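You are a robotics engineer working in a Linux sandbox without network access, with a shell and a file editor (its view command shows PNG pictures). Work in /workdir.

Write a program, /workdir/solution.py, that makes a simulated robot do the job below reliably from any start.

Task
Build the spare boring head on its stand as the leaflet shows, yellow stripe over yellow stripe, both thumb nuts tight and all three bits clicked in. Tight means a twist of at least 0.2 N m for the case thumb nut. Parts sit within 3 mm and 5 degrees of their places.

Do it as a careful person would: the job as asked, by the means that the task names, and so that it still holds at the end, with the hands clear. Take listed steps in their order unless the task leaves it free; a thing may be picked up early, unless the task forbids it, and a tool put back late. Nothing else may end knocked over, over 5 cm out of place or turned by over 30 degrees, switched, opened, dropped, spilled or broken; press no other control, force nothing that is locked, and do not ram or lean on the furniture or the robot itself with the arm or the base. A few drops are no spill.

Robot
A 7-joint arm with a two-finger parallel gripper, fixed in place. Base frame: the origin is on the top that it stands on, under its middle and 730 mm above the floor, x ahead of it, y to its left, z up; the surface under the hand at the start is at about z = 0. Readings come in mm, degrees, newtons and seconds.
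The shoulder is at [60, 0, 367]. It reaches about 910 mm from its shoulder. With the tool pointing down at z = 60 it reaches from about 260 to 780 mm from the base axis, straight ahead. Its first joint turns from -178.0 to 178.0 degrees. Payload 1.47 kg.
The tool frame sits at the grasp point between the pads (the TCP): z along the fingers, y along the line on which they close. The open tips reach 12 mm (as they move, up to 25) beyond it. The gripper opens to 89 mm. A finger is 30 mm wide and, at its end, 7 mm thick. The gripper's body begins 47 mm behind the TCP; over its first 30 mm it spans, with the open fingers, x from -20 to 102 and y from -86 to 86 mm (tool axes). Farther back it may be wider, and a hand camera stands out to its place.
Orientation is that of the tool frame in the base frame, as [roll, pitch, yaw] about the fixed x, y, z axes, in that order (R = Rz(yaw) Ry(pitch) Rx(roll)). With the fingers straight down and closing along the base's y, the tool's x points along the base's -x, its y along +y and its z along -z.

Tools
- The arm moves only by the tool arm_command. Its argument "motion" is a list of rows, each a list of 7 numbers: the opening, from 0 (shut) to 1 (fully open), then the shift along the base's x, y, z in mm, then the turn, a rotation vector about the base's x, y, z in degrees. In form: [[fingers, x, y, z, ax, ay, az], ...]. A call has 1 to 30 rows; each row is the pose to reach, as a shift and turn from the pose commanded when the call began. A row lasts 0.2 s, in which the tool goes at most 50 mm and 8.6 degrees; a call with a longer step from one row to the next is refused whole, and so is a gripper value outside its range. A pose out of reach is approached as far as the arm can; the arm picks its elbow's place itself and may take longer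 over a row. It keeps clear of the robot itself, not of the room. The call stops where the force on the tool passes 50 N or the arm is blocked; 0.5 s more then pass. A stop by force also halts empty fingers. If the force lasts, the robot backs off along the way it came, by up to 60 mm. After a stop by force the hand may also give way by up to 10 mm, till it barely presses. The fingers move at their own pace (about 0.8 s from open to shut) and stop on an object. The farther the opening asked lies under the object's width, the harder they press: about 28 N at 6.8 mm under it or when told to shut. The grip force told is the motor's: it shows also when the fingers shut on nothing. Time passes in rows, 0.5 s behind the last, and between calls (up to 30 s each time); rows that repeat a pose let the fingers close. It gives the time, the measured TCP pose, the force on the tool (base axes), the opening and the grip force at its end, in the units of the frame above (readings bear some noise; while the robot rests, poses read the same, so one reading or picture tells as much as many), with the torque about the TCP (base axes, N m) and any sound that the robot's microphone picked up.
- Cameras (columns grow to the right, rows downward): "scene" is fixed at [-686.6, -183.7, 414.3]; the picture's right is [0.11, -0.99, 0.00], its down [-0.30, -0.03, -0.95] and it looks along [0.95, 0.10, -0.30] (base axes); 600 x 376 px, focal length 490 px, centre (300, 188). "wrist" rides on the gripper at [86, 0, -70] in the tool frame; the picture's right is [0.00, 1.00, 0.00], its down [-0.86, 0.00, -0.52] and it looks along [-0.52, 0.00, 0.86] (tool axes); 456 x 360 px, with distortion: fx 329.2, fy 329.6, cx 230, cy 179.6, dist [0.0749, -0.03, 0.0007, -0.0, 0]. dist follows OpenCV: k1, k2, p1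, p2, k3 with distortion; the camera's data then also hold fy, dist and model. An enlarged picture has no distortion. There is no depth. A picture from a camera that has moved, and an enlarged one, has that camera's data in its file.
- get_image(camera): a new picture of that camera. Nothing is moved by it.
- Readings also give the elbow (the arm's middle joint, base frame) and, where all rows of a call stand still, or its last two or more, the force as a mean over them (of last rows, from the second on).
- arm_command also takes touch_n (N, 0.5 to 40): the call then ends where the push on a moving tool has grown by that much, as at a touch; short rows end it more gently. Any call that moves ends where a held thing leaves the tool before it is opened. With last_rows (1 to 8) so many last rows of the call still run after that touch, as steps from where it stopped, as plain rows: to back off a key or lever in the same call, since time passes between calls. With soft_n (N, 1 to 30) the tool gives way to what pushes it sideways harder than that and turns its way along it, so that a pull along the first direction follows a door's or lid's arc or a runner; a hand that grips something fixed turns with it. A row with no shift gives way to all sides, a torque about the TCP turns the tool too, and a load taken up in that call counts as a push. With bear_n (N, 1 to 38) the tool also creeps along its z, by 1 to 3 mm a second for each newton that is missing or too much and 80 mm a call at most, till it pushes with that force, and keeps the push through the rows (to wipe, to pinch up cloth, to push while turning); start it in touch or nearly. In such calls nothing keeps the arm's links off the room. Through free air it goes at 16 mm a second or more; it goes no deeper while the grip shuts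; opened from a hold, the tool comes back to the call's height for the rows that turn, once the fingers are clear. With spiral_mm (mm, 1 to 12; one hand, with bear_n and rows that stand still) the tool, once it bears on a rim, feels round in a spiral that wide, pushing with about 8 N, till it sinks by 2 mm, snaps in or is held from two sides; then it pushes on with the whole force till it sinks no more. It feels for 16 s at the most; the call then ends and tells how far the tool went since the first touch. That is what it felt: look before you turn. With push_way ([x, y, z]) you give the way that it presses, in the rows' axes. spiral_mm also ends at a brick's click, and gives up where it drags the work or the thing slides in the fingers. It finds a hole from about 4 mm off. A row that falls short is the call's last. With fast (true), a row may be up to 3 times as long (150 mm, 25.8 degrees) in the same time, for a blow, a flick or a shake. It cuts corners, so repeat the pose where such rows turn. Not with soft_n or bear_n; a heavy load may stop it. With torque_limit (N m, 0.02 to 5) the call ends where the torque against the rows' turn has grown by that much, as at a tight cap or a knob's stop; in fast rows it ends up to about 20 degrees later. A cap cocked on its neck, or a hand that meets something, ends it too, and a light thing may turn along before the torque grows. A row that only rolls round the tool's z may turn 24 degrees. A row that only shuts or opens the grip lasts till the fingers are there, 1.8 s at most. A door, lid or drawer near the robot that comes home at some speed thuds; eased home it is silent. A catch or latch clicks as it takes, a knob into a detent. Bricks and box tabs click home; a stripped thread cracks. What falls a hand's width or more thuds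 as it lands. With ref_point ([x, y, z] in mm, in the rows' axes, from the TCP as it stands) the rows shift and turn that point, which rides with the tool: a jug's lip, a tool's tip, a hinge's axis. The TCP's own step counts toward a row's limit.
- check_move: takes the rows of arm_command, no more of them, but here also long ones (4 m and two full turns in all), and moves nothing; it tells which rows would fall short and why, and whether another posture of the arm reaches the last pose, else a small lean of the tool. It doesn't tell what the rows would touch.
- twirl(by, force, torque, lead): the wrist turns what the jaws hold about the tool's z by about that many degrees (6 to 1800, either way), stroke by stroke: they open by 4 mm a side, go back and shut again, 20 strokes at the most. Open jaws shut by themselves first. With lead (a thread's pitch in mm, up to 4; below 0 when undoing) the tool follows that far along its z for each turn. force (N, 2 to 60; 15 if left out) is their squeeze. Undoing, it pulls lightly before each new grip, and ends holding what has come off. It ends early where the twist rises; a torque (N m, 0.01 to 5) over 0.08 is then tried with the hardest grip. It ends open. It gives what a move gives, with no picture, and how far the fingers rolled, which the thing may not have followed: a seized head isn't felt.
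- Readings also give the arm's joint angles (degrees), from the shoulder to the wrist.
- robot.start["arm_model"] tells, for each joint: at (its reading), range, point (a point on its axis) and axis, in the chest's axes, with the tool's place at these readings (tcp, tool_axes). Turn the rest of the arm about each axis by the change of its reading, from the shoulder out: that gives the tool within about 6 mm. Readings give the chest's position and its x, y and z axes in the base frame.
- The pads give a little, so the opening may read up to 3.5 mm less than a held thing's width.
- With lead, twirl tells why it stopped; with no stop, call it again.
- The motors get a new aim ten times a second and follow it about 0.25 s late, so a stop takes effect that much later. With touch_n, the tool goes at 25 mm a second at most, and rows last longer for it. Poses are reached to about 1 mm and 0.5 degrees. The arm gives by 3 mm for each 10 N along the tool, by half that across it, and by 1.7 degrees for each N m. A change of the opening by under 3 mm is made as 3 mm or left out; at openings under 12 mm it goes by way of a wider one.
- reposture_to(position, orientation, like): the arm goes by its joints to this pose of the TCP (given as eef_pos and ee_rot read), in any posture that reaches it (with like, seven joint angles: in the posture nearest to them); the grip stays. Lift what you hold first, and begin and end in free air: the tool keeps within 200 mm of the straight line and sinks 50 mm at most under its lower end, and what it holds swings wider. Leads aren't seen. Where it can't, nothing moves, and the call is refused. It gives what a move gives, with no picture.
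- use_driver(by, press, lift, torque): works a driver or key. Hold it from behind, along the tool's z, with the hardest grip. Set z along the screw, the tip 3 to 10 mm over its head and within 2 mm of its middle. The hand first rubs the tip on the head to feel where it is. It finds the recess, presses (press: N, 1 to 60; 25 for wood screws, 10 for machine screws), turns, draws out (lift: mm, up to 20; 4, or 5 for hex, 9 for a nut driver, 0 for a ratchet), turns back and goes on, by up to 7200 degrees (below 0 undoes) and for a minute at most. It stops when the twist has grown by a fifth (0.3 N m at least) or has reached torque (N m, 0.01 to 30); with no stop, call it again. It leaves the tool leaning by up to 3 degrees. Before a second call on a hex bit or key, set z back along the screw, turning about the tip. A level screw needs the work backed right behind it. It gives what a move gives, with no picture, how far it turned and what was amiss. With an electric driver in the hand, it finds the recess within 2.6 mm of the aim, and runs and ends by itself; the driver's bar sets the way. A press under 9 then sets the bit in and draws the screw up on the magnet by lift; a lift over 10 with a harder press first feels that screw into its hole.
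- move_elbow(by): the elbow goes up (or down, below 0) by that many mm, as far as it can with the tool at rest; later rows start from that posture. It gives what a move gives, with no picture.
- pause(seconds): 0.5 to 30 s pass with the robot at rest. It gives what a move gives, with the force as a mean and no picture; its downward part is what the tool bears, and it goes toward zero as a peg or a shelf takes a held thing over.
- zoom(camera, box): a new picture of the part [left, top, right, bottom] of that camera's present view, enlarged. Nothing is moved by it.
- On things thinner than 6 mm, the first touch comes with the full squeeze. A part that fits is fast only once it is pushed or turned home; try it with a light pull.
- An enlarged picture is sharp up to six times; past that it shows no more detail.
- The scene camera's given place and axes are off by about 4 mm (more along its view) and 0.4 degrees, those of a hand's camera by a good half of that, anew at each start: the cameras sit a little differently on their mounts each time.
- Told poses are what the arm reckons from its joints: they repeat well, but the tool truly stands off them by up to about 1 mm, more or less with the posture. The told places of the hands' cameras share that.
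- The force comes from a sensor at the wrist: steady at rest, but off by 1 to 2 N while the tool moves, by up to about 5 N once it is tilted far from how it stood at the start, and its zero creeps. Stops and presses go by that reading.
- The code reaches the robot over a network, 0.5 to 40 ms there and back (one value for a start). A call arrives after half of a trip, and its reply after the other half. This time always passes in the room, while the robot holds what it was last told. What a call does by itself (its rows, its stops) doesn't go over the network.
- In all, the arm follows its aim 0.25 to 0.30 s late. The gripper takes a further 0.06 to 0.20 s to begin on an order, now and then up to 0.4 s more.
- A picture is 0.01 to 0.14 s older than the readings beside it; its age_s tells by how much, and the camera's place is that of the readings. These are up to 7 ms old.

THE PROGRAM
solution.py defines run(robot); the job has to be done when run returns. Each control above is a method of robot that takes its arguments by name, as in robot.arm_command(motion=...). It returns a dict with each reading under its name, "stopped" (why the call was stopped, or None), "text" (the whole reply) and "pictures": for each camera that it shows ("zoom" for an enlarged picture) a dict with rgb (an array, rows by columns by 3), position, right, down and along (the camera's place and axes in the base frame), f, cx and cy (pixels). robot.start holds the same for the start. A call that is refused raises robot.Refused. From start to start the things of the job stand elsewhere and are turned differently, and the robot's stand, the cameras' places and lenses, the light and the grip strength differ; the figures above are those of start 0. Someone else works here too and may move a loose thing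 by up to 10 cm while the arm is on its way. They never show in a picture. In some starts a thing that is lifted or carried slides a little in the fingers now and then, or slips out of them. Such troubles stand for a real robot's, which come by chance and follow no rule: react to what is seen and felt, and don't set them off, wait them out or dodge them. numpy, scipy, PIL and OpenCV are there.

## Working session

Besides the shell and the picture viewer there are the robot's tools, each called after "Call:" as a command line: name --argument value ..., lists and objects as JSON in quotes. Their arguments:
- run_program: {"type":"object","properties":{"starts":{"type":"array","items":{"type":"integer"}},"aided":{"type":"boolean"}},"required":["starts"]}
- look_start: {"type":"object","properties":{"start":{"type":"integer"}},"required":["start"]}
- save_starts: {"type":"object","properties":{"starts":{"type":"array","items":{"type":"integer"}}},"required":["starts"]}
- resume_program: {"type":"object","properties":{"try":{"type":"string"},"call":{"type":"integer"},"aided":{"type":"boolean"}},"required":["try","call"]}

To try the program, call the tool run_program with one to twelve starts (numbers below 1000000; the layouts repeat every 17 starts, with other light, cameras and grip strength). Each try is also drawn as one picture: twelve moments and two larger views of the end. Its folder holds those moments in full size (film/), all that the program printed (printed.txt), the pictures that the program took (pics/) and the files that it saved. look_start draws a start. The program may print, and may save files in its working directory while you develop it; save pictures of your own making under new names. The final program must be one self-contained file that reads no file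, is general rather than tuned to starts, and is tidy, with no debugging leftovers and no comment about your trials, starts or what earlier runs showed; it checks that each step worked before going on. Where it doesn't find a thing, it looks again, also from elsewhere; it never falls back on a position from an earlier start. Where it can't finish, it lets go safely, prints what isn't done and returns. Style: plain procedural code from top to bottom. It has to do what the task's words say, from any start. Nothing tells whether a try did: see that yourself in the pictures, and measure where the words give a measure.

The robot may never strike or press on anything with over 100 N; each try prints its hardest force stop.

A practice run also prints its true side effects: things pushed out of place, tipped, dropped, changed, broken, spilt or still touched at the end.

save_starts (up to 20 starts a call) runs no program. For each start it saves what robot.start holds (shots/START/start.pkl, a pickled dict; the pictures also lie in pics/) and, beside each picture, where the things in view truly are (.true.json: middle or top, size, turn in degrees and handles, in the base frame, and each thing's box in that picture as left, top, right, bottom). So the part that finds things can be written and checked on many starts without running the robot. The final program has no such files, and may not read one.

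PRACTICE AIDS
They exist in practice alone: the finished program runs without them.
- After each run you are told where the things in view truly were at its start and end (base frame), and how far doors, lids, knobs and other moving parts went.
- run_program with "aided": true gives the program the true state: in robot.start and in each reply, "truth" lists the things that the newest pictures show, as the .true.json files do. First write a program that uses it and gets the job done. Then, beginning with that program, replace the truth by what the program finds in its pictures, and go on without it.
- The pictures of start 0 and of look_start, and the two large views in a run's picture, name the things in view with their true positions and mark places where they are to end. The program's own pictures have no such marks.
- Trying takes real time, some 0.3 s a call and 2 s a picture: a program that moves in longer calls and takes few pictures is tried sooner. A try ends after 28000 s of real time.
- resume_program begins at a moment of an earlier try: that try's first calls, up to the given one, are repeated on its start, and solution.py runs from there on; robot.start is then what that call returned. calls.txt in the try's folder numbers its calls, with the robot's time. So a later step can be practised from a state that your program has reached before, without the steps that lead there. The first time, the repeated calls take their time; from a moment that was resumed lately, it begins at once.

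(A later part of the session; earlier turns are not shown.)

View /workdir/pics/m.png

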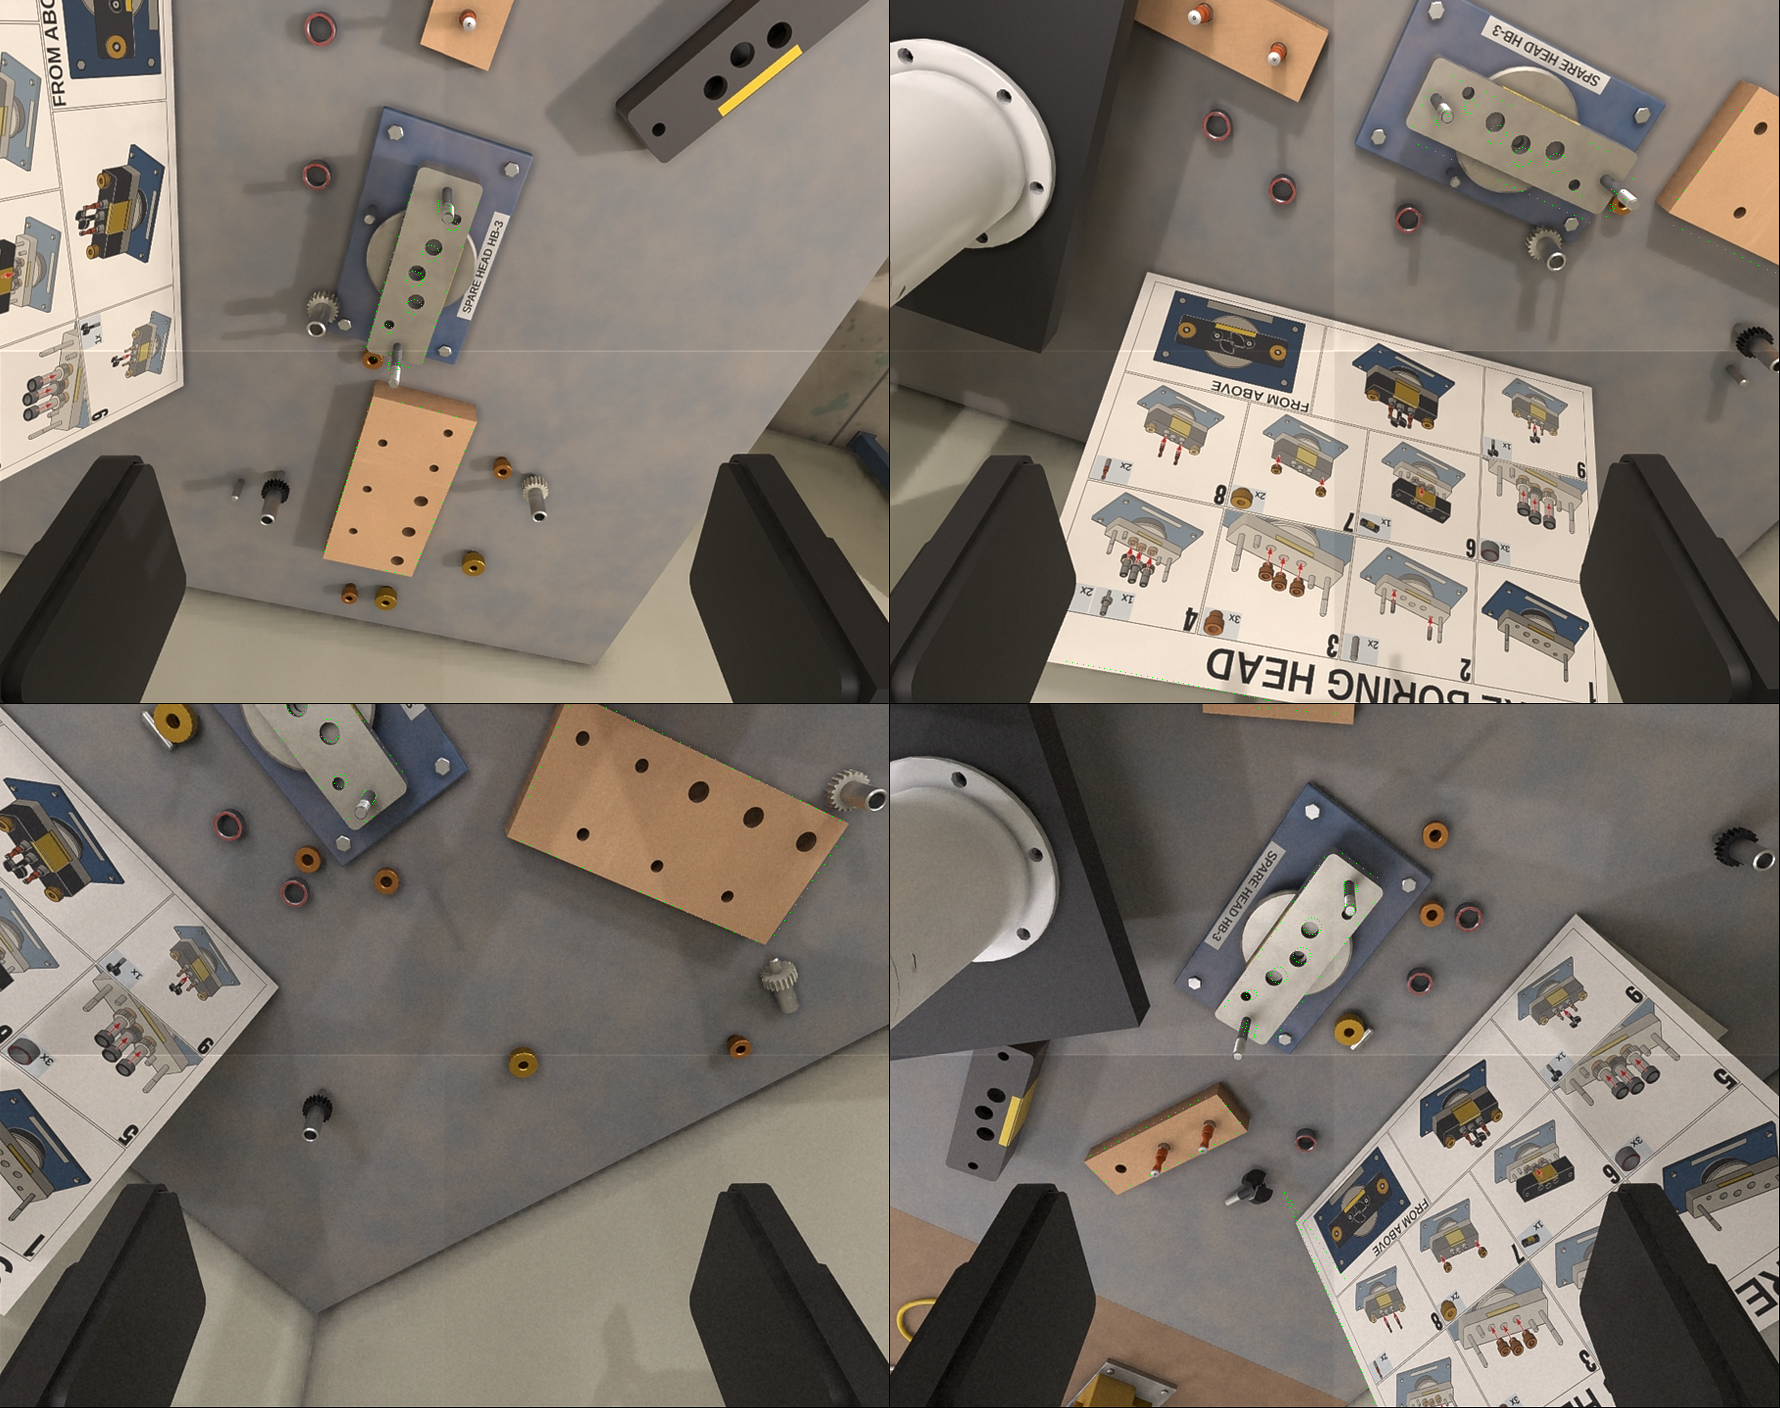

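```bash
cd /workdir; ls; ls src dev runs shots; wc -l src/*.py dev/*.py solution.py
```

```text
dev
mont.py
pics
runs
shots
solution.py
src
start0
dev:
base0.py
cal11.npy
lib.py
m1.py
m2.py
m3.py
meas.py
t1.py
t2.py
t3.py

runs:
002_start1
003_start0
004_start7
006_start11
007_start11
008_start2
009_start11
010_start2
010_start34

shots:
0
1
10
1005
11
12
13
14
15
16
17
2
22
26
3
34
4
5
6
7
8
9

src:
a_head.py
b_models.py
c_arm.py
d_vision.py
e_room.py
   62 src/a_head.py
  200 src/b_models.py
   60 src/c_arm.py
  186 src/d_vision.py
  131 src/e_room.py
   30 dev/base0.py
   17 dev/lib.py
   20 dev/m1.py
   16 dev/m2.py
   15 dev/m3.py
   24 dev/meas.py
    9 dev/t1.py
   17 dev/t2.py
   13 dev/t3.py
  140 solution.py
  940 total
```

```bash
cd /workdir; cat src/a_head.py src/b_models.py src/c_arm.py
```

```text
"""Builds the spare boring head on its stand, step by step as the leaflet shows.

Lengths are in mm, angles in degrees, forces in newtons, all in the base frame.
"""
import cv2
import numpy as np
from scipy import ndimage
from scipy.optimize import least_squares
from scipy.spatial.transform import Rotation

UP = np.array([0.0, 0.0, 1.0])

# What is known about the robot and the room during one run.
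W = {}


# ---------------------------------------------------------------- small geometry

def unit(v):
    v = np.asarray(v, float)
    return v / np.maximum(np.linalg.norm(v, axis=-1, keepdims=True), 1e-9)


def turn(vector):
    """Rotation matrix of a rotation vector in degrees."""
    return Rotation.from_rotvec(vector, degrees=True).as_matrix()


def turn_of(matrix):
    return Rotation.from_matrix(matrix).as_rotvec(degrees=True)


def about_z(angle):
    return turn([0.0, 0.0, angle])


def heading(angle):
    return np.array([np.cos(np.radians(angle)), np.sin(np.radians(angle)), 0.0])


def bearing_of(v):
    return np.degrees(np.arctan2(v[..., 1], v[..., 0]))


def wrap(angle):
    return (angle + 180.0) % 360.0 - 180.0


def angle_between(a, b):
    return np.degrees(np.arccos(np.clip(np.sum(unit(a) * unit(b), axis=-1), -1.0, 1.0)))


def frame_along(axis):
    """A rotation whose z is the given axis."""
    z = unit(axis)
    y = unit(np.cross(z, [1.0, 0.0, 0.0] if abs(z[2]) > 0.9 else -UP))
    return np.column_stack([np.cross(y, z), y, z])


def pointing_down(yaw, tilt=0.0):
    """Tool axes with the fingers down and the camera towards yaw; tilt leans the fingers towards it."""
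    return about_z(yaw) @ turn([180.0, 0.0, 0.0]) @ turn([0.0, tilt, 0.0])


# ---------------------------------------------------------------- the things of the job
# A turned part is given from its lower end up: "outside" and "bore" are (height, radius) outlines,
# "rims" the circles that show in a picture, "paint" its coloured stretch (colour, from, to, radius),
# "rests" the tilts at which it lies on a top, "hold" the stretch that the fingers take (from, to, width).

def spindle_shape(journal, colour):
    gear, top = journal + 11.0, journal + 45.0
    return dict(outside=[(0, 2.6), (1.4, 4), (journal, 4), (journal, 12.6), (gear, 12.6), (gear, 7.5), (top - 1, 7.5),
                         (top, 6.5)],
                bore=[(0, 0), (top - 18, 0), (top - 18, 5.1), (top, 5.1)],
                rims=[(1.4, 4), (gear, 7.5), (top - 1, 7.5), (top - 0.4, 5.1)], teeth=[(journal, 12.2), (gear, 12.2)],
                paint=(colour, journal, gear, 11.5), rests=[0.0, 97.5, 90.0 - np.degrees(np.arctan(8 / journal))],
                hold=(gear + 4, top - 1, 15.0), count=1 if colour == "black" else 2)


SHAPES = {
    "pin": dict(outside=[(0, 2.5), (1.5, 4), (26.5, 4), (28, 2.5)], bore=[(0, 0), (28, 0)],
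                rims=[(0, 2.5), (1.5, 4), (26.5, 4), (28, 2.5)], paint=None, rests=[0.0, 90.0],
                hold=(1.5, 26.5, 8.0), count=2),
    "bush": dict(outside=[(0, 5.6), (0.8, 6.4), (9, 6.4), (9, 9.5), (17.6, 9.5), (18, 9.1)],
                 bore=[(0, 4.2), (18, 4.2)],
                 rims=[(0.8, 6.4), (0.6, 4.2), (9, 9.5), (17.7, 9.5), (17.3, 4.2)], paint=("bronze", 9, 18, 9.0),
                 rests=[0.0, 180.0, 90.0, 71.0], hold=(9, 18, 19.0), count=3),
    "drive spindle": spindle_shape(23.0, "black"),
    "side spindle": spindle_shape(14.0, "cream"),
    "bearing": dict(outside=[(0, 10), (0.5, 10.5), (11.5, 10.5), (12, 10)], bore=[(0, 7.7), (12, 7.7)],
                    rims=[(0.5, 10.5), (0.8, 7.7), (12, 10), (12, 8.65)], paint=("red", 12, 12, 9.3),
                    rests=[0.0, 180.0, 90.0], hold=(0.5, 11.5, 21.0), count=3),
    "nut": dict(outside=[(0, 8), (5, 8), (5, 12.9), (18, 12.9)], bore=[(0, 4.2), (18, 4.2)],
                rims=[(0.3, 8), (0.6, 4.2), (5, 12.8), (17.8, 12.8), (17.3, 4.2)], paint=("brass", 5, 18, 12.4),
                rests=[0.0, 180.0, 90.0], hold=(5, 18, 26.0), count=2),
    "drill": dict(outside=[(0, 4), (1, 5), (32, 5), (32, 3.5), (53, 3.5), (53, 4), (55, 4), (55, 1), (58, 0.1)],
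                  bore=[(0, 0), (58, 0)], rims=[(1, 5), (20, 5), (32, 5), (53, 4), (55, 4)],
                  paint=("orange", 21, 50, 3.5), rests=[0.0, 90.0], hold=(20, 32, 10.0), count=2),
    "cup bit": dict(outside=[(0, 4), (1, 5), (45, 5), (45, 17.5), (54, 17.5), (54, 2), (58, 0.1)],
                    bore=[(0, 0), (58, 0)], rims=[(1, 5), (22, 5)], paint=("black", 24, 43, 4.5),
                    rests=[74.5, 0.0, 165.0], hold=(45, 54, 35.0), count=1),
}
for shape in SHAPES.values():
    shape["outside"], shape["bore"] = np.array(shape["outside"], float), np.array(shape["bore"], float)
    shape["length"] = shape["outside"][-1, 0]

# The stand's frame: origin on the bench under its middle, x along its block, y towards the yellow stripe.
BLOCK_TOP, CASE_TOP, STUD_TOP = 56.0, 96.0, 111.0
BORES = [(0.0, -3.0), (24.0, 3.0), (-24.0, 3.0)]
DOWELS = [(50.0, -12.0), (-50.0, 12.0)]
STUDS = [(68.0, 0.0), (-68.0, 0.0)]

# Flat-topped things: length, width, height of the top, and holes in it (x, y, radius).
SLABS = {
    "stand": (160.0, 48.0, BLOCK_TOP, [(x, y, 6.55) for x, y in BORES] + [(x, y, 4.1) for x, y in DOWELS]),
    "case": (160.0, 48.0, 40.0, [(x, y, 8.0) for x, y in BORES] + [(x, y, 4.5) for x, y in STUDS]),
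    "spindle holder": (225.0, 100.0, 28.0, []),
    "bit holder": (160.0, 50.0, 22.0, []),
}
LEAFLET_WIDTH, LEAFLET_LENGTH, LEAFLET_LEAN = 420.0, 297.0, 27.0


def thing(kind, pos, rot):
    return dict(kind=kind, pos=np.array(pos, float), rot=np.array(rot, float))


def along(part, height):
    return part["pos"] + height * part["rot"][:, 2]


def middle(item):
    if item["kind"] in SHAPES:
        return along(item, SHAPES[item["kind"]]["length"] / 2)
    return along(item, SLABS[item["kind"]][2] if item["kind"] in SLABS else 0.0)


def at(item, x, y, z):
    return item["pos"] + item["rot"] @ np.array([x, y, z], float)


def ring(radius, height, count, x=0.0, y=0.0):
    """Points and tangents of a level circle."""
    a = np.linspace(0, 2 * np.pi, count, endpoint=False)
    c, s = np.cos(a), np.sin(a)
    return np.c_[x + radius * c, y + radius * s, np.full(count, height)], np.c_[-s, c, 0 * a]


def stretch(a, b, count):
    """Points and tangents of a straight edge."""
    a, b = np.array(a, float), np.array(b, float)
    return a + (np.arange(count)[:, None] + 0.5) / count * (b - a), np.tile(unit(b - a), (count, 1))


def flanks(radius, low, high, eye, spacing, x=0.0, y=0.0):
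    """The two outlines of an upright cylinder as seen from eye."""
    away = np.hypot(eye[0] - x, eye[1] - y)
    if away <= radius:
        return []
    count = max(2, int((high - low) / spacing))
    sides = np.arctan2(eye[1] - y, eye[0] - x) + np.array([1, -1]) * np.arccos(radius / away)
    feet = np.c_[x + radius * np.cos(sides), y + radius * np.sin(sides)]
    return [stretch([*foot, low], [*foot, high], count) for foot in feet]


def unhidden(shape, points, eye):
    """Which points of a turned part its own body does not hide from eye."""
    depths = np.r_[np.arange(0.7, 8, 0.9), np.arange(8, 50, 2.5)]
    rays = points[:, None] + unit(eye - points)[:, None] * depths[:, None]
    h, r = rays[..., 2], np.hypot(rays[..., 0], rays[..., 1])
    inside = (h > 0.15) & (h < shape["length"] - 0.15)
    inside &= r < np.interp(h, *shape["outside"].T) - 0.25
    inside &= r > np.interp(h, *shape["bore"].T) + 0.25 * (np.interp(h, *shape["bore"].T) > 0)
    return ~inside.any(axis=1)


def edges_of(item, eye, spacing=1.0, coarse=False):
    """Points and tangents, in the base frame, of the edges that a thing shows to a camera at eye."""
    eye = item["rot"].T @ (eye - item["pos"])
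    if item["kind"] in SHAPES:
        shape = SHAPES[item["kind"]]
        rims = shape["rims"] + (shape.get("teeth", []) if coarse else [])
        lines = [ring(r, h, max(8, int(6.3 * r / spacing))) for h, r in rims]
        for (low, r), (high, r_above) in zip(shape["outside"][:-1], shape["outside"][1:]):
            if r == r_above and high - low > 3 and (r not in (3.5, 12.6, 17.5) or coarse and r == 12.6):
                lines += flanks(r, low + 0.5, high - 0.5, eye, spacing)
    elif item["kind"] in SLABS:
        length, width, top, holes = SLABS[item["kind"]]
        x, y = length / 2, width / 2
        lines = [ring(r, top, int(6.3 * r / spacing), hx, hy) for hx, hy, r in holes]
        for s in (-1, 1):
            lines += [stretch([6 - x, s * y, top], [x - 6, s * y, top], int(length / spacing / 3)),
                      stretch([s * x, 6 - y, top], [s * x, y - 6, top], int(width / spacing / 3))]
        if item["kind"] == "stand":
            for sx, sy in STUDS:
                lines += flanks(4.0, BLOCK_TOP + 2, BLOCK_TOP + 30, eye, 2 * spacing, sx, sy)
    else:
        x, lean = LEAFLET_WIDTH / 2, np.radians(LEAFLET_LEAN)
        y, z = -LEAFLET_LENGTH * np.sin(lean), LEAFLET_LENGTH * np.cos(lean)
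        lines = [stretch([-x, 0, 0], [x, 0, 0], 60)] + [stretch([s, 0, 0], [s, y / 2, z / 2], 20) for s in (-x, x)]
    points, tangents = (np.vstack(part) for part in zip(*lines))
    if item["kind"] in SHAPES:
        shown = unhidden(shape, points, eye)
        points, tangents = points[shown], tangents[shown]
    return item["pos"] + points @ item["rot"].T, tangents @ item["rot"].T


# ---------------------------------------------------------------- solids, for keeping clear of things

def box(centre, rot, half):
    return dict(centre=np.array(centre, float), rot=rot, half=np.array(half, float), round=False)


def rod(centre, rot, radius, half_length):
    return dict(centre=np.array(centre, float), rot=rot, half=np.array([radius, radius, half_length]), round=True)


def solids_of(item):
    kind, rot = item["kind"], item["rot"]
    if kind in SHAPES:
        outside = SHAPES[kind]["outside"]
        return [rod(along(item, (low + high) / 2), rot, r, (high - low) / 2 + (r < 8) * 1.2 + 0.3)
                for (low, r), (high, r_above) in zip(outside[:-1], outside[1:]) if r == r_above and high - low > 1]
    if kind == "stand":
        solids = [box(at(item, 0, 0, 5), rot, [100, 60, 5]), rod(at(item, 0, 0, 22), rot, 43, 13),
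                  box(at(item, 0, 0, 45), rot, [80, 24, 11])]
        solids += [rod(at(item, x, y, 12), rot, 7, 2.5) for x in (-87, 87) for y in (-47, 47)]
        return solids + [rod(at(item, x, y, (BLOCK_TOP + STUD_TOP) / 2), rot, 4, (STUD_TOP - BLOCK_TOP) / 2)
                         for x, y in STUDS]
    if kind in SLABS:
        length, width, top, _ = SLABS[kind]
        return [box(at(item, 0, 0, top / 2), rot, [length / 2, width / 2, top / 2])]
    board = rot @ turn([LEAFLET_LEAN, 0, 0])
    return [box(item["pos"] + board @ [0, -3, LEAFLET_LENGTH / 2], board, [LEAFLET_WIDTH / 2 + 2, 6, LEAFLET_LENGTH / 2]),
            box(at(item, 0, -135, 65), rot, [LEAFLET_WIDTH / 2, 60, 65])]


BENCH_TOP = box([0, 0, -500], np.eye(3), [3000, 3000, 500])
ROBOT_PLATE = box([5, 35, 85], np.eye(3), [136, 176, 16])
ROBOT_BODY = [ROBOT_PLATE, rod([0, 0, 35], np.eye(3), 115, 35), rod([60, 0, 265], np.eye(3), 70, 165),
              rod([-95, 165, 700], np.eye(3), 45, 600)]


def gap_to(solid, points):
    """Distance from points to a solid, below zero inside it."""
    local = (points - solid["centre"]) @ solid["rot"]
    if solid["round"]:
        out = np.stack([np.hypot(local[..., 0], local[..., 1]), np.abs(local[..., 2])], -1) - solid["half"][1:]
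    else:
        out = np.abs(local) - solid["half"]
    return np.sqrt((np.maximum(out, 0) ** 2).sum(-1)) + np.minimum(out.max(-1), 0)


def hidden_by(solids, points, eye):
    """Which points lie behind one of the solids, each taken as a box, as seen from eye."""
    hidden = np.zeros(points.shape[:-1], bool)
    for solid in solids:
        start = (eye - solid["centre"]) @ solid["rot"]
        way = (points - eye) @ solid["rot"] + 1e-9
        a, b = (-solid["half"] - start) / way, (solid["half"] - start) / way
        enter, leave = np.minimum(a, b).max(-1), np.maximum(a, b).min(-1)
        hidden |= (enter < leave) & (enter < 0.995) & (leave > 0)
    return hidden


# ---------------------------------------------------------------- the arm's model

COLUMN = np.array([60.0, 0.0, 0.0])


def learn_arm(start):
    model = start["arm_model"]
    chest = np.array(start["chest position"])
    W["zero"] = np.array(model["at"])
    W["limits"] = np.array(model["range"])
    W["axes"] = unit(model["axis"])
    W["pivots"] = np.array(model["point"]) + chest
    W["tcp"] = np.array(model["tcp"]) + chest
    W["tool"] = Rotation.from_matrix(np.array(model["tool_axes"]).T).as_matrix()


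def forward(q):
    """TCP, tool axes, joint pivots and joint axes for rows of joint angles."""
    q = np.atleast_2d(q)
    rot, shift = np.tile(np.eye(3), (len(q), 1, 1)), np.zeros((len(q), 3))
    pivots, axes = [], []
    for j in range(7):
        pivot = shift + rot @ W["pivots"][j]
        pivots.append(pivot)
        axes.append(rot @ W["axes"][j])
        rot = rot @ turn((q[:, j] - W["zero"][j])[:, None] * W["axes"][j])
        shift = pivot - rot @ W["pivots"][j]
    return shift + rot @ W["tcp"], rot @ W["tool"], np.stack(pivots, 1), np.stack(axes, 1)


def inverse(p, rot, near=None):
    """Elbow-up joint angles for rows of poses, and which of them are comfortably in reach."""
    p, rot = np.atleast_2d(p), np.reshape(rot, (-1, 3, 3))
    if near is None:
        azimuth = bearing_of(p - 247.0 * rot[:, :, 2] - COLUMN)
        q = np.tile([0.0, 10.0, 0.0, 125.0, 0.0, 45.0, 0.0], (len(p), 1))
        q[:, 0] = azimuth
        q[:, 6] = wrap(azimuth - bearing_of(np.cross(rot[:, :, 1], -UP)))
    else:
        q = np.array(np.broadcast_to(near, (len(p), 7)), float)
    free = [0, 1, 3, 4, 5, 6]
    busy = np.arange(len(p))
    for _ in range(25):
        tcp, tool, pivots, axes = forward(q[busy])
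        miss = np.hstack([(p[busy] - tcp) / 300.0, np.radians(turn_of(rot[busy] @ tool.transpose(0, 2, 1)))])
        jac = np.concatenate([np.cross(axes, tcp[:, None] - pivots) / 300.0, axes], axis=2)[:, free]
        step = np.linalg.solve(jac @ jac.transpose(0, 2, 1) + 1e-3 * np.eye(6), jac @ miss[:, :, None])[:, :, 0]
        step *= np.minimum(1.0, 0.5 / np.maximum(np.abs(step).max(axis=1, keepdims=True), 1e-9))
        q[busy[:, None], free] += np.degrees(step)
        busy = busy[np.linalg.norm(miss, axis=1) > 1e-3]
        if not len(busy):
            break
    if near is None:
        q[:, [0, 4, 6]] = wrap(q[:, [0, 4, 6]])
    good = np.all((q > W["limits"][:, 0] + 4.0) & (q < W["limits"][:, 1] - 4.0), axis=1)
    good &= (q[:, 3] > 36.0) & (np.abs(q[:, 5]) > 12.0)
    good[busy] = False
    return q, good
```

```bash
cd /workdir; cat src/d_vision.py src/e_room.py
```

```text
# ---------------------------------------------------------------- pictures

LENS_PLACE = np.array([85.6, 0.0, -70.6])
LENS_AXES = np.array([[0.0, 1.0, 0.0], [-0.856, 0.0, -0.517], [-0.517, 0.0, 0.856]])


def fingertip(width):
    """How far the fingertips reach beyond the TCP at an opening."""
    return np.sqrt(55.0 ** 2 - (width / 2 - 9.0) ** 2) - 30.0


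def camera_of(view):
    """Place and axes (right, down, along) of a view's camera, with the mount's error taken out."""
    error = W["mount error"]
    return view["place"] + error[:3] @ view["axes"], turn(error[3:]) @ view["axes"]


def project(view, points):
    place, axes = camera_of(view)
    local = (points - place) @ axes.T
    return local[..., :2] / np.maximum(local[..., 2:], 1.0) * view["f"] + view["centre"]


def on_level(view, pixels, height):
    """The points at a height that these pixels show."""
    place, axes = camera_of(view)
    rays = np.concatenate([(pixels - view["centre"]) / view["f"], np.ones_like(pixels[..., :1])], -1) @ axes
    return place + rays * ((height - place[2]) / np.minimum(rays[..., 2], -0.02))[..., None]


def sample(image, pixels, smooth=True):
    grid = np.asarray(pixels, np.float32).reshape(-1, pixels.shape[-2], 2)
    values = cv2.remap(image, grid, None, cv2.INTER_LINEAR if smooth else cv2.INTER_NEAREST)
    return values.reshape(pixels.shape[:-1] + image.shape[2:])


def shows(view, points):
    """Which points lie in a view's picture and not behind a finger."""
    return sample(view["open"], project(view, np.atleast_2d(points)), False) > 0


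def make_view(rgb, picture, f, centre, width):
    axes = Rotation.from_matrix([picture["right"], picture["down"], picture["along"]]).as_matrix()
    view = dict(rgb=rgb, place=np.array(picture["position"], float), axes=axes, f=f, centre=np.array(centre) - 0.5)
    free = np.zeros(rgb.shape[:2], np.uint8)
    free[2:-2, 2:-2] = 1
    tip, half = fingertip(width), width / 2
    for side in (-1, 1):
        corners = [(x, side * y, z) for x in (-16, 16)
                   for y, z in ((half + 1.2, tip + 1), (half + 9, tip + 1), (half + 1.2, tip - 66), (half + 40, tip - 66))]
        local = (np.array(corners) - LENS_PLACE - W["mount error"][:3] @ LENS_AXES) @ LENS_AXES.T
        pixels = local[:, :2] / local[:, 2:] * f + view["centre"]
        cv2.fillConvexPoly(free, cv2.convexHull(pixels.round().astype(np.int32)), 0)
    view["open"] = free
    return view


def join_tiles(pictures, width):
    """One sharp view out of enlarged pictures of the same moment."""
    f, centre, size = 658.0, np.array([448.0, 350.0]), (890, 704)
    grid = np.stack(np.meshgrid(np.arange(size[0]), np.arange(size[1])), -1) + 0.5 - centre
    total, weight = np.zeros((size[1], size[0], 3), np.float32), np.zeros((size[1], size[0]), np.float32)
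    for tile in pictures:
        pixels = (grid * tile["f"] / f + [tile["cx"] - 0.5, tile["cy"] - 0.5]).astype(np.float32)
        margin = np.minimum(pixels, np.array(tile["rgb"].shape[1::-1]) - 1 - pixels).min(-1).clip(0, 30)
        total += margin[..., None] * cv2.remap(tile["rgb"], pixels, None, cv2.INTER_CUBIC)
        weight += margin
    view = make_view((total / np.maximum(weight, 1e-6)[..., None]).round().astype(np.uint8), pictures[0], f, centre, width)
    view["open"] &= cv2.erode((weight > 0).astype(np.uint8), np.ones((5, 5)))
    return view


def wide_view():
    boxes = [[x, y, x + 238, y + 188] for x in (0, 218) for y in (0, 172)]
    tiles = [W["robot"].zoom(camera="wrist", box=part)["pictures"]["zoom"] for part in boxes]
    return join_tiles(tiles, W["now"]["grip_width"])


def close_view(point, radius):
    """An enlarged view of all that lies within radius of a point."""
    p, rot = measured_pose()
    local = LENS_AXES @ (rot.T @ (point - p) - LENS_PLACE)
    centre = local[:2] / max(local[2], 1.0) * 335.0 + [230.0, 180.0]
    half = np.clip(335.0 * radius / max(local[2], 1.0), 30.0, 170.0) * np.array([456.0 / 360.0, 1.0])
    centre = np.clip(centre, half, [456.0, 360.0] - half)
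    tile = W["robot"].zoom(camera="wrist", box=np.r_[centre - half, centre + half].round().tolist())["pictures"]["zoom"]
    return make_view(tile["rgb"], tile, tile["f"], [tile["cx"], tile["cy"]], W["now"]["grip_width"])


def tints(rgb):
    """Brightness, redness and yellowness on a log scale, the last two against the bench's colour."""
    r, g, b = np.moveaxis(np.log(np.asarray(rgb, np.float32) + 6.0), -1, 0)
    return (r + g + b) / 3, r - g - W["bench tint"][0], g - b - W["bench tint"][1]


# ---------------------------------------------------------------- fitting models to edges

def find_edges(view, points, tangents, reach):
    """Looks across each model edge for the picture's edge: how far off it is (px), how strong, and the normals."""
    if "soft" not in view:
        view["soft"] = cv2.GaussianBlur(view["rgb"].astype(np.float32), (0, 0), 0.8)
    pixels = project(view, points)
    way = unit(project(view, points + 0.1 * tangents) - pixels)
    normals = way[:, ::-1] * [-1, 1]
    steps = np.arange(-np.ceil(2 * reach) - 3, np.ceil(2 * reach) + 4) * 0.5
    across = pixels[:, None] + steps[:, None] * normals[:, None]
    profile = sum(sample(view["soft"], across + shift * way[:, None]) for shift in (-1.0, 0.0, 1.0)) / 3
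    slope = np.linalg.norm(profile[:, 2:] - profile[:, :-2], axis=-1) / (np.linalg.norm(profile[:, 1:-1], axis=-1) + 60)
    peaks = (slope[:, 1:-1] >= slope[:, :-2]) & (slope[:, 1:-1] > slope[:, 2:])
    merit = peaks * slope[:, 1:-1] / (slope[:, 1:-1] + 0.03) * np.exp(-0.7 * (steps[2:-2] / reach) ** 2)
    rows, best = np.arange(len(points)), merit.argmax(axis=1) + 1
    before, peak, after = (slope[rows, best + k] for k in (-1, 0, 1))
    offset = steps[best + 1] + 0.25 * (after - before) / np.maximum(2 * peak - before - after, 1e-9)
    strength = np.where(merit.max(axis=1) > 0, peak ** 2 / (peak ** 2 + 0.015 ** 2), 0.0)
    return np.clip(offset, -2 * reach, 2 * reach), strength, normals


def visible_edges(item, view, spacing, coarse=False):
    eye = camera_of(view)[0]
    points, tangents = edges_of(item, eye, spacing, coarse)
    keep = shows(view, points) & ~hidden_by(item.get("behind", []), points, eye)
    return points[keep], tangents[keep]


def pixel_size(view, point):
    return np.linalg.norm(point - view["place"]) / view["f"]


def fit(item, views, slack, reach, basis=np.eye(3), mount_slack=None):
    """Moves a thing onto its edges in the views. slack: how far it may be off, as three shifts and three
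    turns about the basis axes; reach: how far to look at first, in mm. With mount_slack the camera's
    mount is fitted too."""
    item = dict(item)
    slack = np.r_[slack, np.zeros(6) if mount_slack is None else mount_slack]
    gone = np.r_[np.zeros(6), W["mount error"]]
    free = slack > 0
    for share in (1.0, 1.0, 0.6, 0.35, 0.2, 0.1, 0.05):
        centre = middle(item)
        rows, misses, weights, scales = [], [], [], []
        for view in views:
            size = pixel_size(view, centre)
            points, tangents = visible_edges(item, view, max(0.7, 2 * size))
            if len(points) < 6:
                continue
            span = max(1.5, 0.3 / size, share * reach / size)
            offset, strength, normals = find_edges(view, points, tangents, span)
            place, axes = camera_of(view)
            local = (points - place) @ axes.T
            pull = np.c_[normals, -(normals * local[:, :2]).sum(1) / local[:, 2]] * view["f"] / local[:, 2:]
            world = pull @ axes
            rows.append(np.hstack([world @ basis, np.radians(np.cross(points - centre, world)) @ basis,
                                   -pull, np.radians(np.cross(local, pull))]))
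            misses.append(offset)
            weights.append(strength / (1.0 + (0.15 / size) ** 2))
            scales.append(np.full(len(points), span / 2.5))
        if not rows:
            break
        rows, misses, weights, scales = (np.concatenate(part) for part in (rows, misses, weights, scales))
        step = np.zeros(12)
        for _ in range(5):
            weight = 0.25 * weights / (1 + ((misses - rows @ step) / scales) ** 2) ** 1.5
            a, stiffness = rows[:, free], 1 / slack[free] ** 2
            step[free] = np.linalg.solve(a.T @ (a * weight[:, None]) + np.diag(stiffness),
                                         a.T @ (weight * misses) - stiffness * gone[free])
        spin = turn(basis @ step[3:6])
        item["pos"], item["rot"] = centre + basis @ step[:3] + spin @ (item["pos"] - centre), spin @ item["rot"]
        gone += step
        W["mount error"] = gone[6:].copy()
    item["match"] = match(item, views)
    return item


def match(item, views):
    """The share of a thing's edges that the views show where they should be."""
    found = total = 0.0
    for view in views:
        size = pixel_size(view, middle(item))
        points, tangents = visible_edges(item, view, max(0.7, 2 * size))
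        if len(points):
            span = max(1.3, 0.45 / size)
            offset, strength, _ = find_edges(view, points, tangents, span)
            found += np.sum(strength * np.exp(-(offset / span) ** 2))
            total += len(points)
    return found / max(total, 25.0)


# ---------------------------------------------------------------- finding the large things

MAP_STEP = 4.0
MAP_LINE = np.arange(-900.0, 900.0, MAP_STEP)


def map_points(height):
    x, y = np.meshgrid(MAP_LINE + 200.0, MAP_LINE)
    return np.stack([x, y, np.full_like(x, height)], -1)


def level_map(views, height):
    """What the views show at a height, as seen from above: colours, and where there are any."""
    points = map_points(height)
    rgb, steepest = np.zeros(points.shape, np.float32), np.zeros(points.shape[:2])
    for view in views:
        place, axes = camera_of(view)
        rays = unit(points - place)
        merit = shows(view, points) * (-rays[..., 2] + 0.3 * (rays @ axes[2]))
        better = merit > steepest
        better[better] = ~hidden_by(ROBOT_BODY, points[better], place)
        rgb[better] = sample(cv2.blur(view["rgb"], (4, 4)), project(view, points))[better]
        steepest[better] = merit[better]
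    return rgb, steepest > 0


def best_place(evidence, patches, turns):
    """Position, turn and score of the pattern of (x, y, length, width, weight) patches that fits a map best."""
    best, pivot = (-np.inf, None, None), (len(MAP_LINE) / 2.0,) * 2
    for yaw in turns:
        warp = cv2.getRotationMatrix2D(pivot, yaw, 1.0)
        turned = cv2.warpAffine(evidence.astype(np.float32), warp, evidence.shape)
        score = 0.0
        for x, y, length, width, weight in patches:
            mean = cv2.blur(turned, (2 * int(length / MAP_STEP / 2) + 1, 2 * int(width / MAP_STEP / 2) + 1))
            score = score + weight * np.roll(mean, (-round(y / MAP_STEP), -round(x / MAP_STEP)), (0, 1))
        row, column = np.unravel_index(score.argmax(), score.shape)
        if score[row, column] > best[0]:
            cell = cv2.invertAffineTransform(warp) @ [column, row, 1.0]
            best = (score[row, column], [*(cell * MAP_STEP + MAP_LINE[0] + [200.0, 0.0]), 0.0], yaw)
    return best


def slab_patches(length, width):
    """Inside counts for, a band all round against."""
    inner, outer = length * width, (length + 40) * (width + 40)
    return [(0, 0, length, width, 1 + inner / (outer - inner)), (0, 0, length + 40, width + 40, -outer / (outer - inner))]


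FLAT = (8, 8, 0, 0, 0, 4)


def best_way_round(item, views):
    """Fits a slab both ways round and keeps the way in which its holes match."""
    ways = [fit(dict(item, rot=item["rot"] @ about_z(half)), views, FLAT, 7.0) for half in (0, 180)]
    return max(ways, key=lambda way: way["match"])


def find_stand(views):
    rgb, seen = level_map(views, 10.0)
    near = seen & (np.linalg.norm(map_points(0.0) - [300.0, 0.0, 0.0], axis=-1) < 330)
    W["bench tint"] = np.zeros(2)
    W["bench tint"] = np.array([np.median(tint[near]) for tint in tints(rgb)[1:]])
    _, red, yellow = tints(rgb)
    blue = np.where(seen, np.clip((-red - yellow - 0.08) / 0.1, 0, 1), 0.2)
    score, pos, yaw = best_place(blue, slab_patches(200, 120), range(0, 180, 3))
    stand = best_way_round(thing("stand", pos, about_z(yaw)), views)
    return stand if score > 0.2 and stand["match"] > 0.3 else None


def find_walls(views):
    """Finds the bench's four edges, square to the stand, and puts a wall where a wall's colour lies beyond one."""
    rgb, seen = level_map(views, 0.0)
    _, red, yellow = tints(rgb)
    local = (map_points(0.0) - W["stand"]["pos"]) @ W["stand"]["rot"]
    bench = seen & (np.abs(red) < 0.07) & (np.abs(yellow) < 0.07)
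    wall = seen & (yellow > 0.07) & (red < 0.04)
    if W["leaflet"]:
        seen = seen & ~hidden_by(solids_of(W["leaflet"]), map_points(0.0), np.mean([v["place"] for v in views], 0))
    W["walls"], W["bench"] = [], []
    for axis, side in ((0, 1), (0, -1), (1, 1), (1, -1)):
        out, band = side * local[..., axis], seen & (np.abs(local[..., 1 - axis]) < (330, 480)[axis])
        cells = np.clip(out[band] / MAP_STEP, 0, 299).astype(int)
        votes = np.bincount(cells, np.where(bench[band], 1.0, -1.0), 300) + 0.5
        edge = (60 + np.cumsum(votes[60:200]).argmax() + 1) * MAP_STEP
        normal = side * W["stand"]["rot"][:, axis]
        W["bench"].append((normal, edge + normal @ W["stand"]["pos"]))
        beyond = band & (out > edge + 8) & (out < edge + 200)
        clear_of_robot = W["bench"][-1][1] - normal @ COLUMN > 200
        if clear_of_robot and wall[beyond].sum() > 0.6 * beyond.sum():
            half = np.full(3, 3000.0)
            W["walls"].append(box(W["stand"]["pos"] + normal * (edge - 3 + half[0]), W["stand"]["rot"], half))


def find_leaflet(views):
    """Finds the leaflet by the white margin along its foot. Its frame: the middle of the foot, y to the front."""
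    rgb, seen = level_map(views, 0.0)
    bright, red, yellow = tints(rgb)
    grey = seen & (np.abs(red) < 0.1) & (np.abs(yellow) < 0.1)
    paper = grey * np.clip((bright - np.median(bright[grey]) + 0.05) / 0.3, 0, 1)
    patches = [(0, -8, 410, 12, 0.5), (0, -50, 420, 90, 0.5), (0, 16, 440, 28, -1.0),
               (-250, -20, 60, 40, -0.2), (250, -20, 60, 40, -0.2)]
    score, pos, yaw = best_place(paper, patches, range(0, 360, 2))
    leaflet = fit(thing("leaflet", pos, about_z(yaw)), views, (15, 8, 0, 0, 0, 3), 14.0)
    return leaflet if score > 0.3 else None


def on_bench(points, margin=0.0):
    return np.all([points @ normal < edge - margin for normal, edge in W["bench"]], axis=0)


def find_slab(kind, views):
    length, width, top, _ = SLABS[kind]
    rgb, seen = level_map(views, top)
    bright, red, yellow = tints(rgb)
    points = map_points(top)
    seen &= on_bench(points, 5.0)
    bench = np.median(bright[seen])
    if kind == "case":
        colour = np.clip((bench - bright - 0.2) / 0.25, 0, 1) * (red + yellow > -0.12) + (yellow > 0.8)
    else:
        colour = (red > 0.1) & (yellow > 0.12) & (yellow < 0.65)
    others = [item for item in W["things"] + [W["stand"]] if item["kind"] in SLABS and item["kind"] != kind]
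    colour = np.where(seen, np.minimum(colour, 1.0), 0.3)
    for item in others:
        colour[gap_to(solids_of(item)[0], points * [1, 1, 0]) < 6] = 0.0
    score, pos, yaw = best_place(colour, slab_patches(length + 4, width + 4), range(0, 180, 3))
    slab = best_way_round(thing(kind, pos, about_z(yaw)), views)
    return slab if score > 0.35 and slab["match"] > 0.3 else None
```

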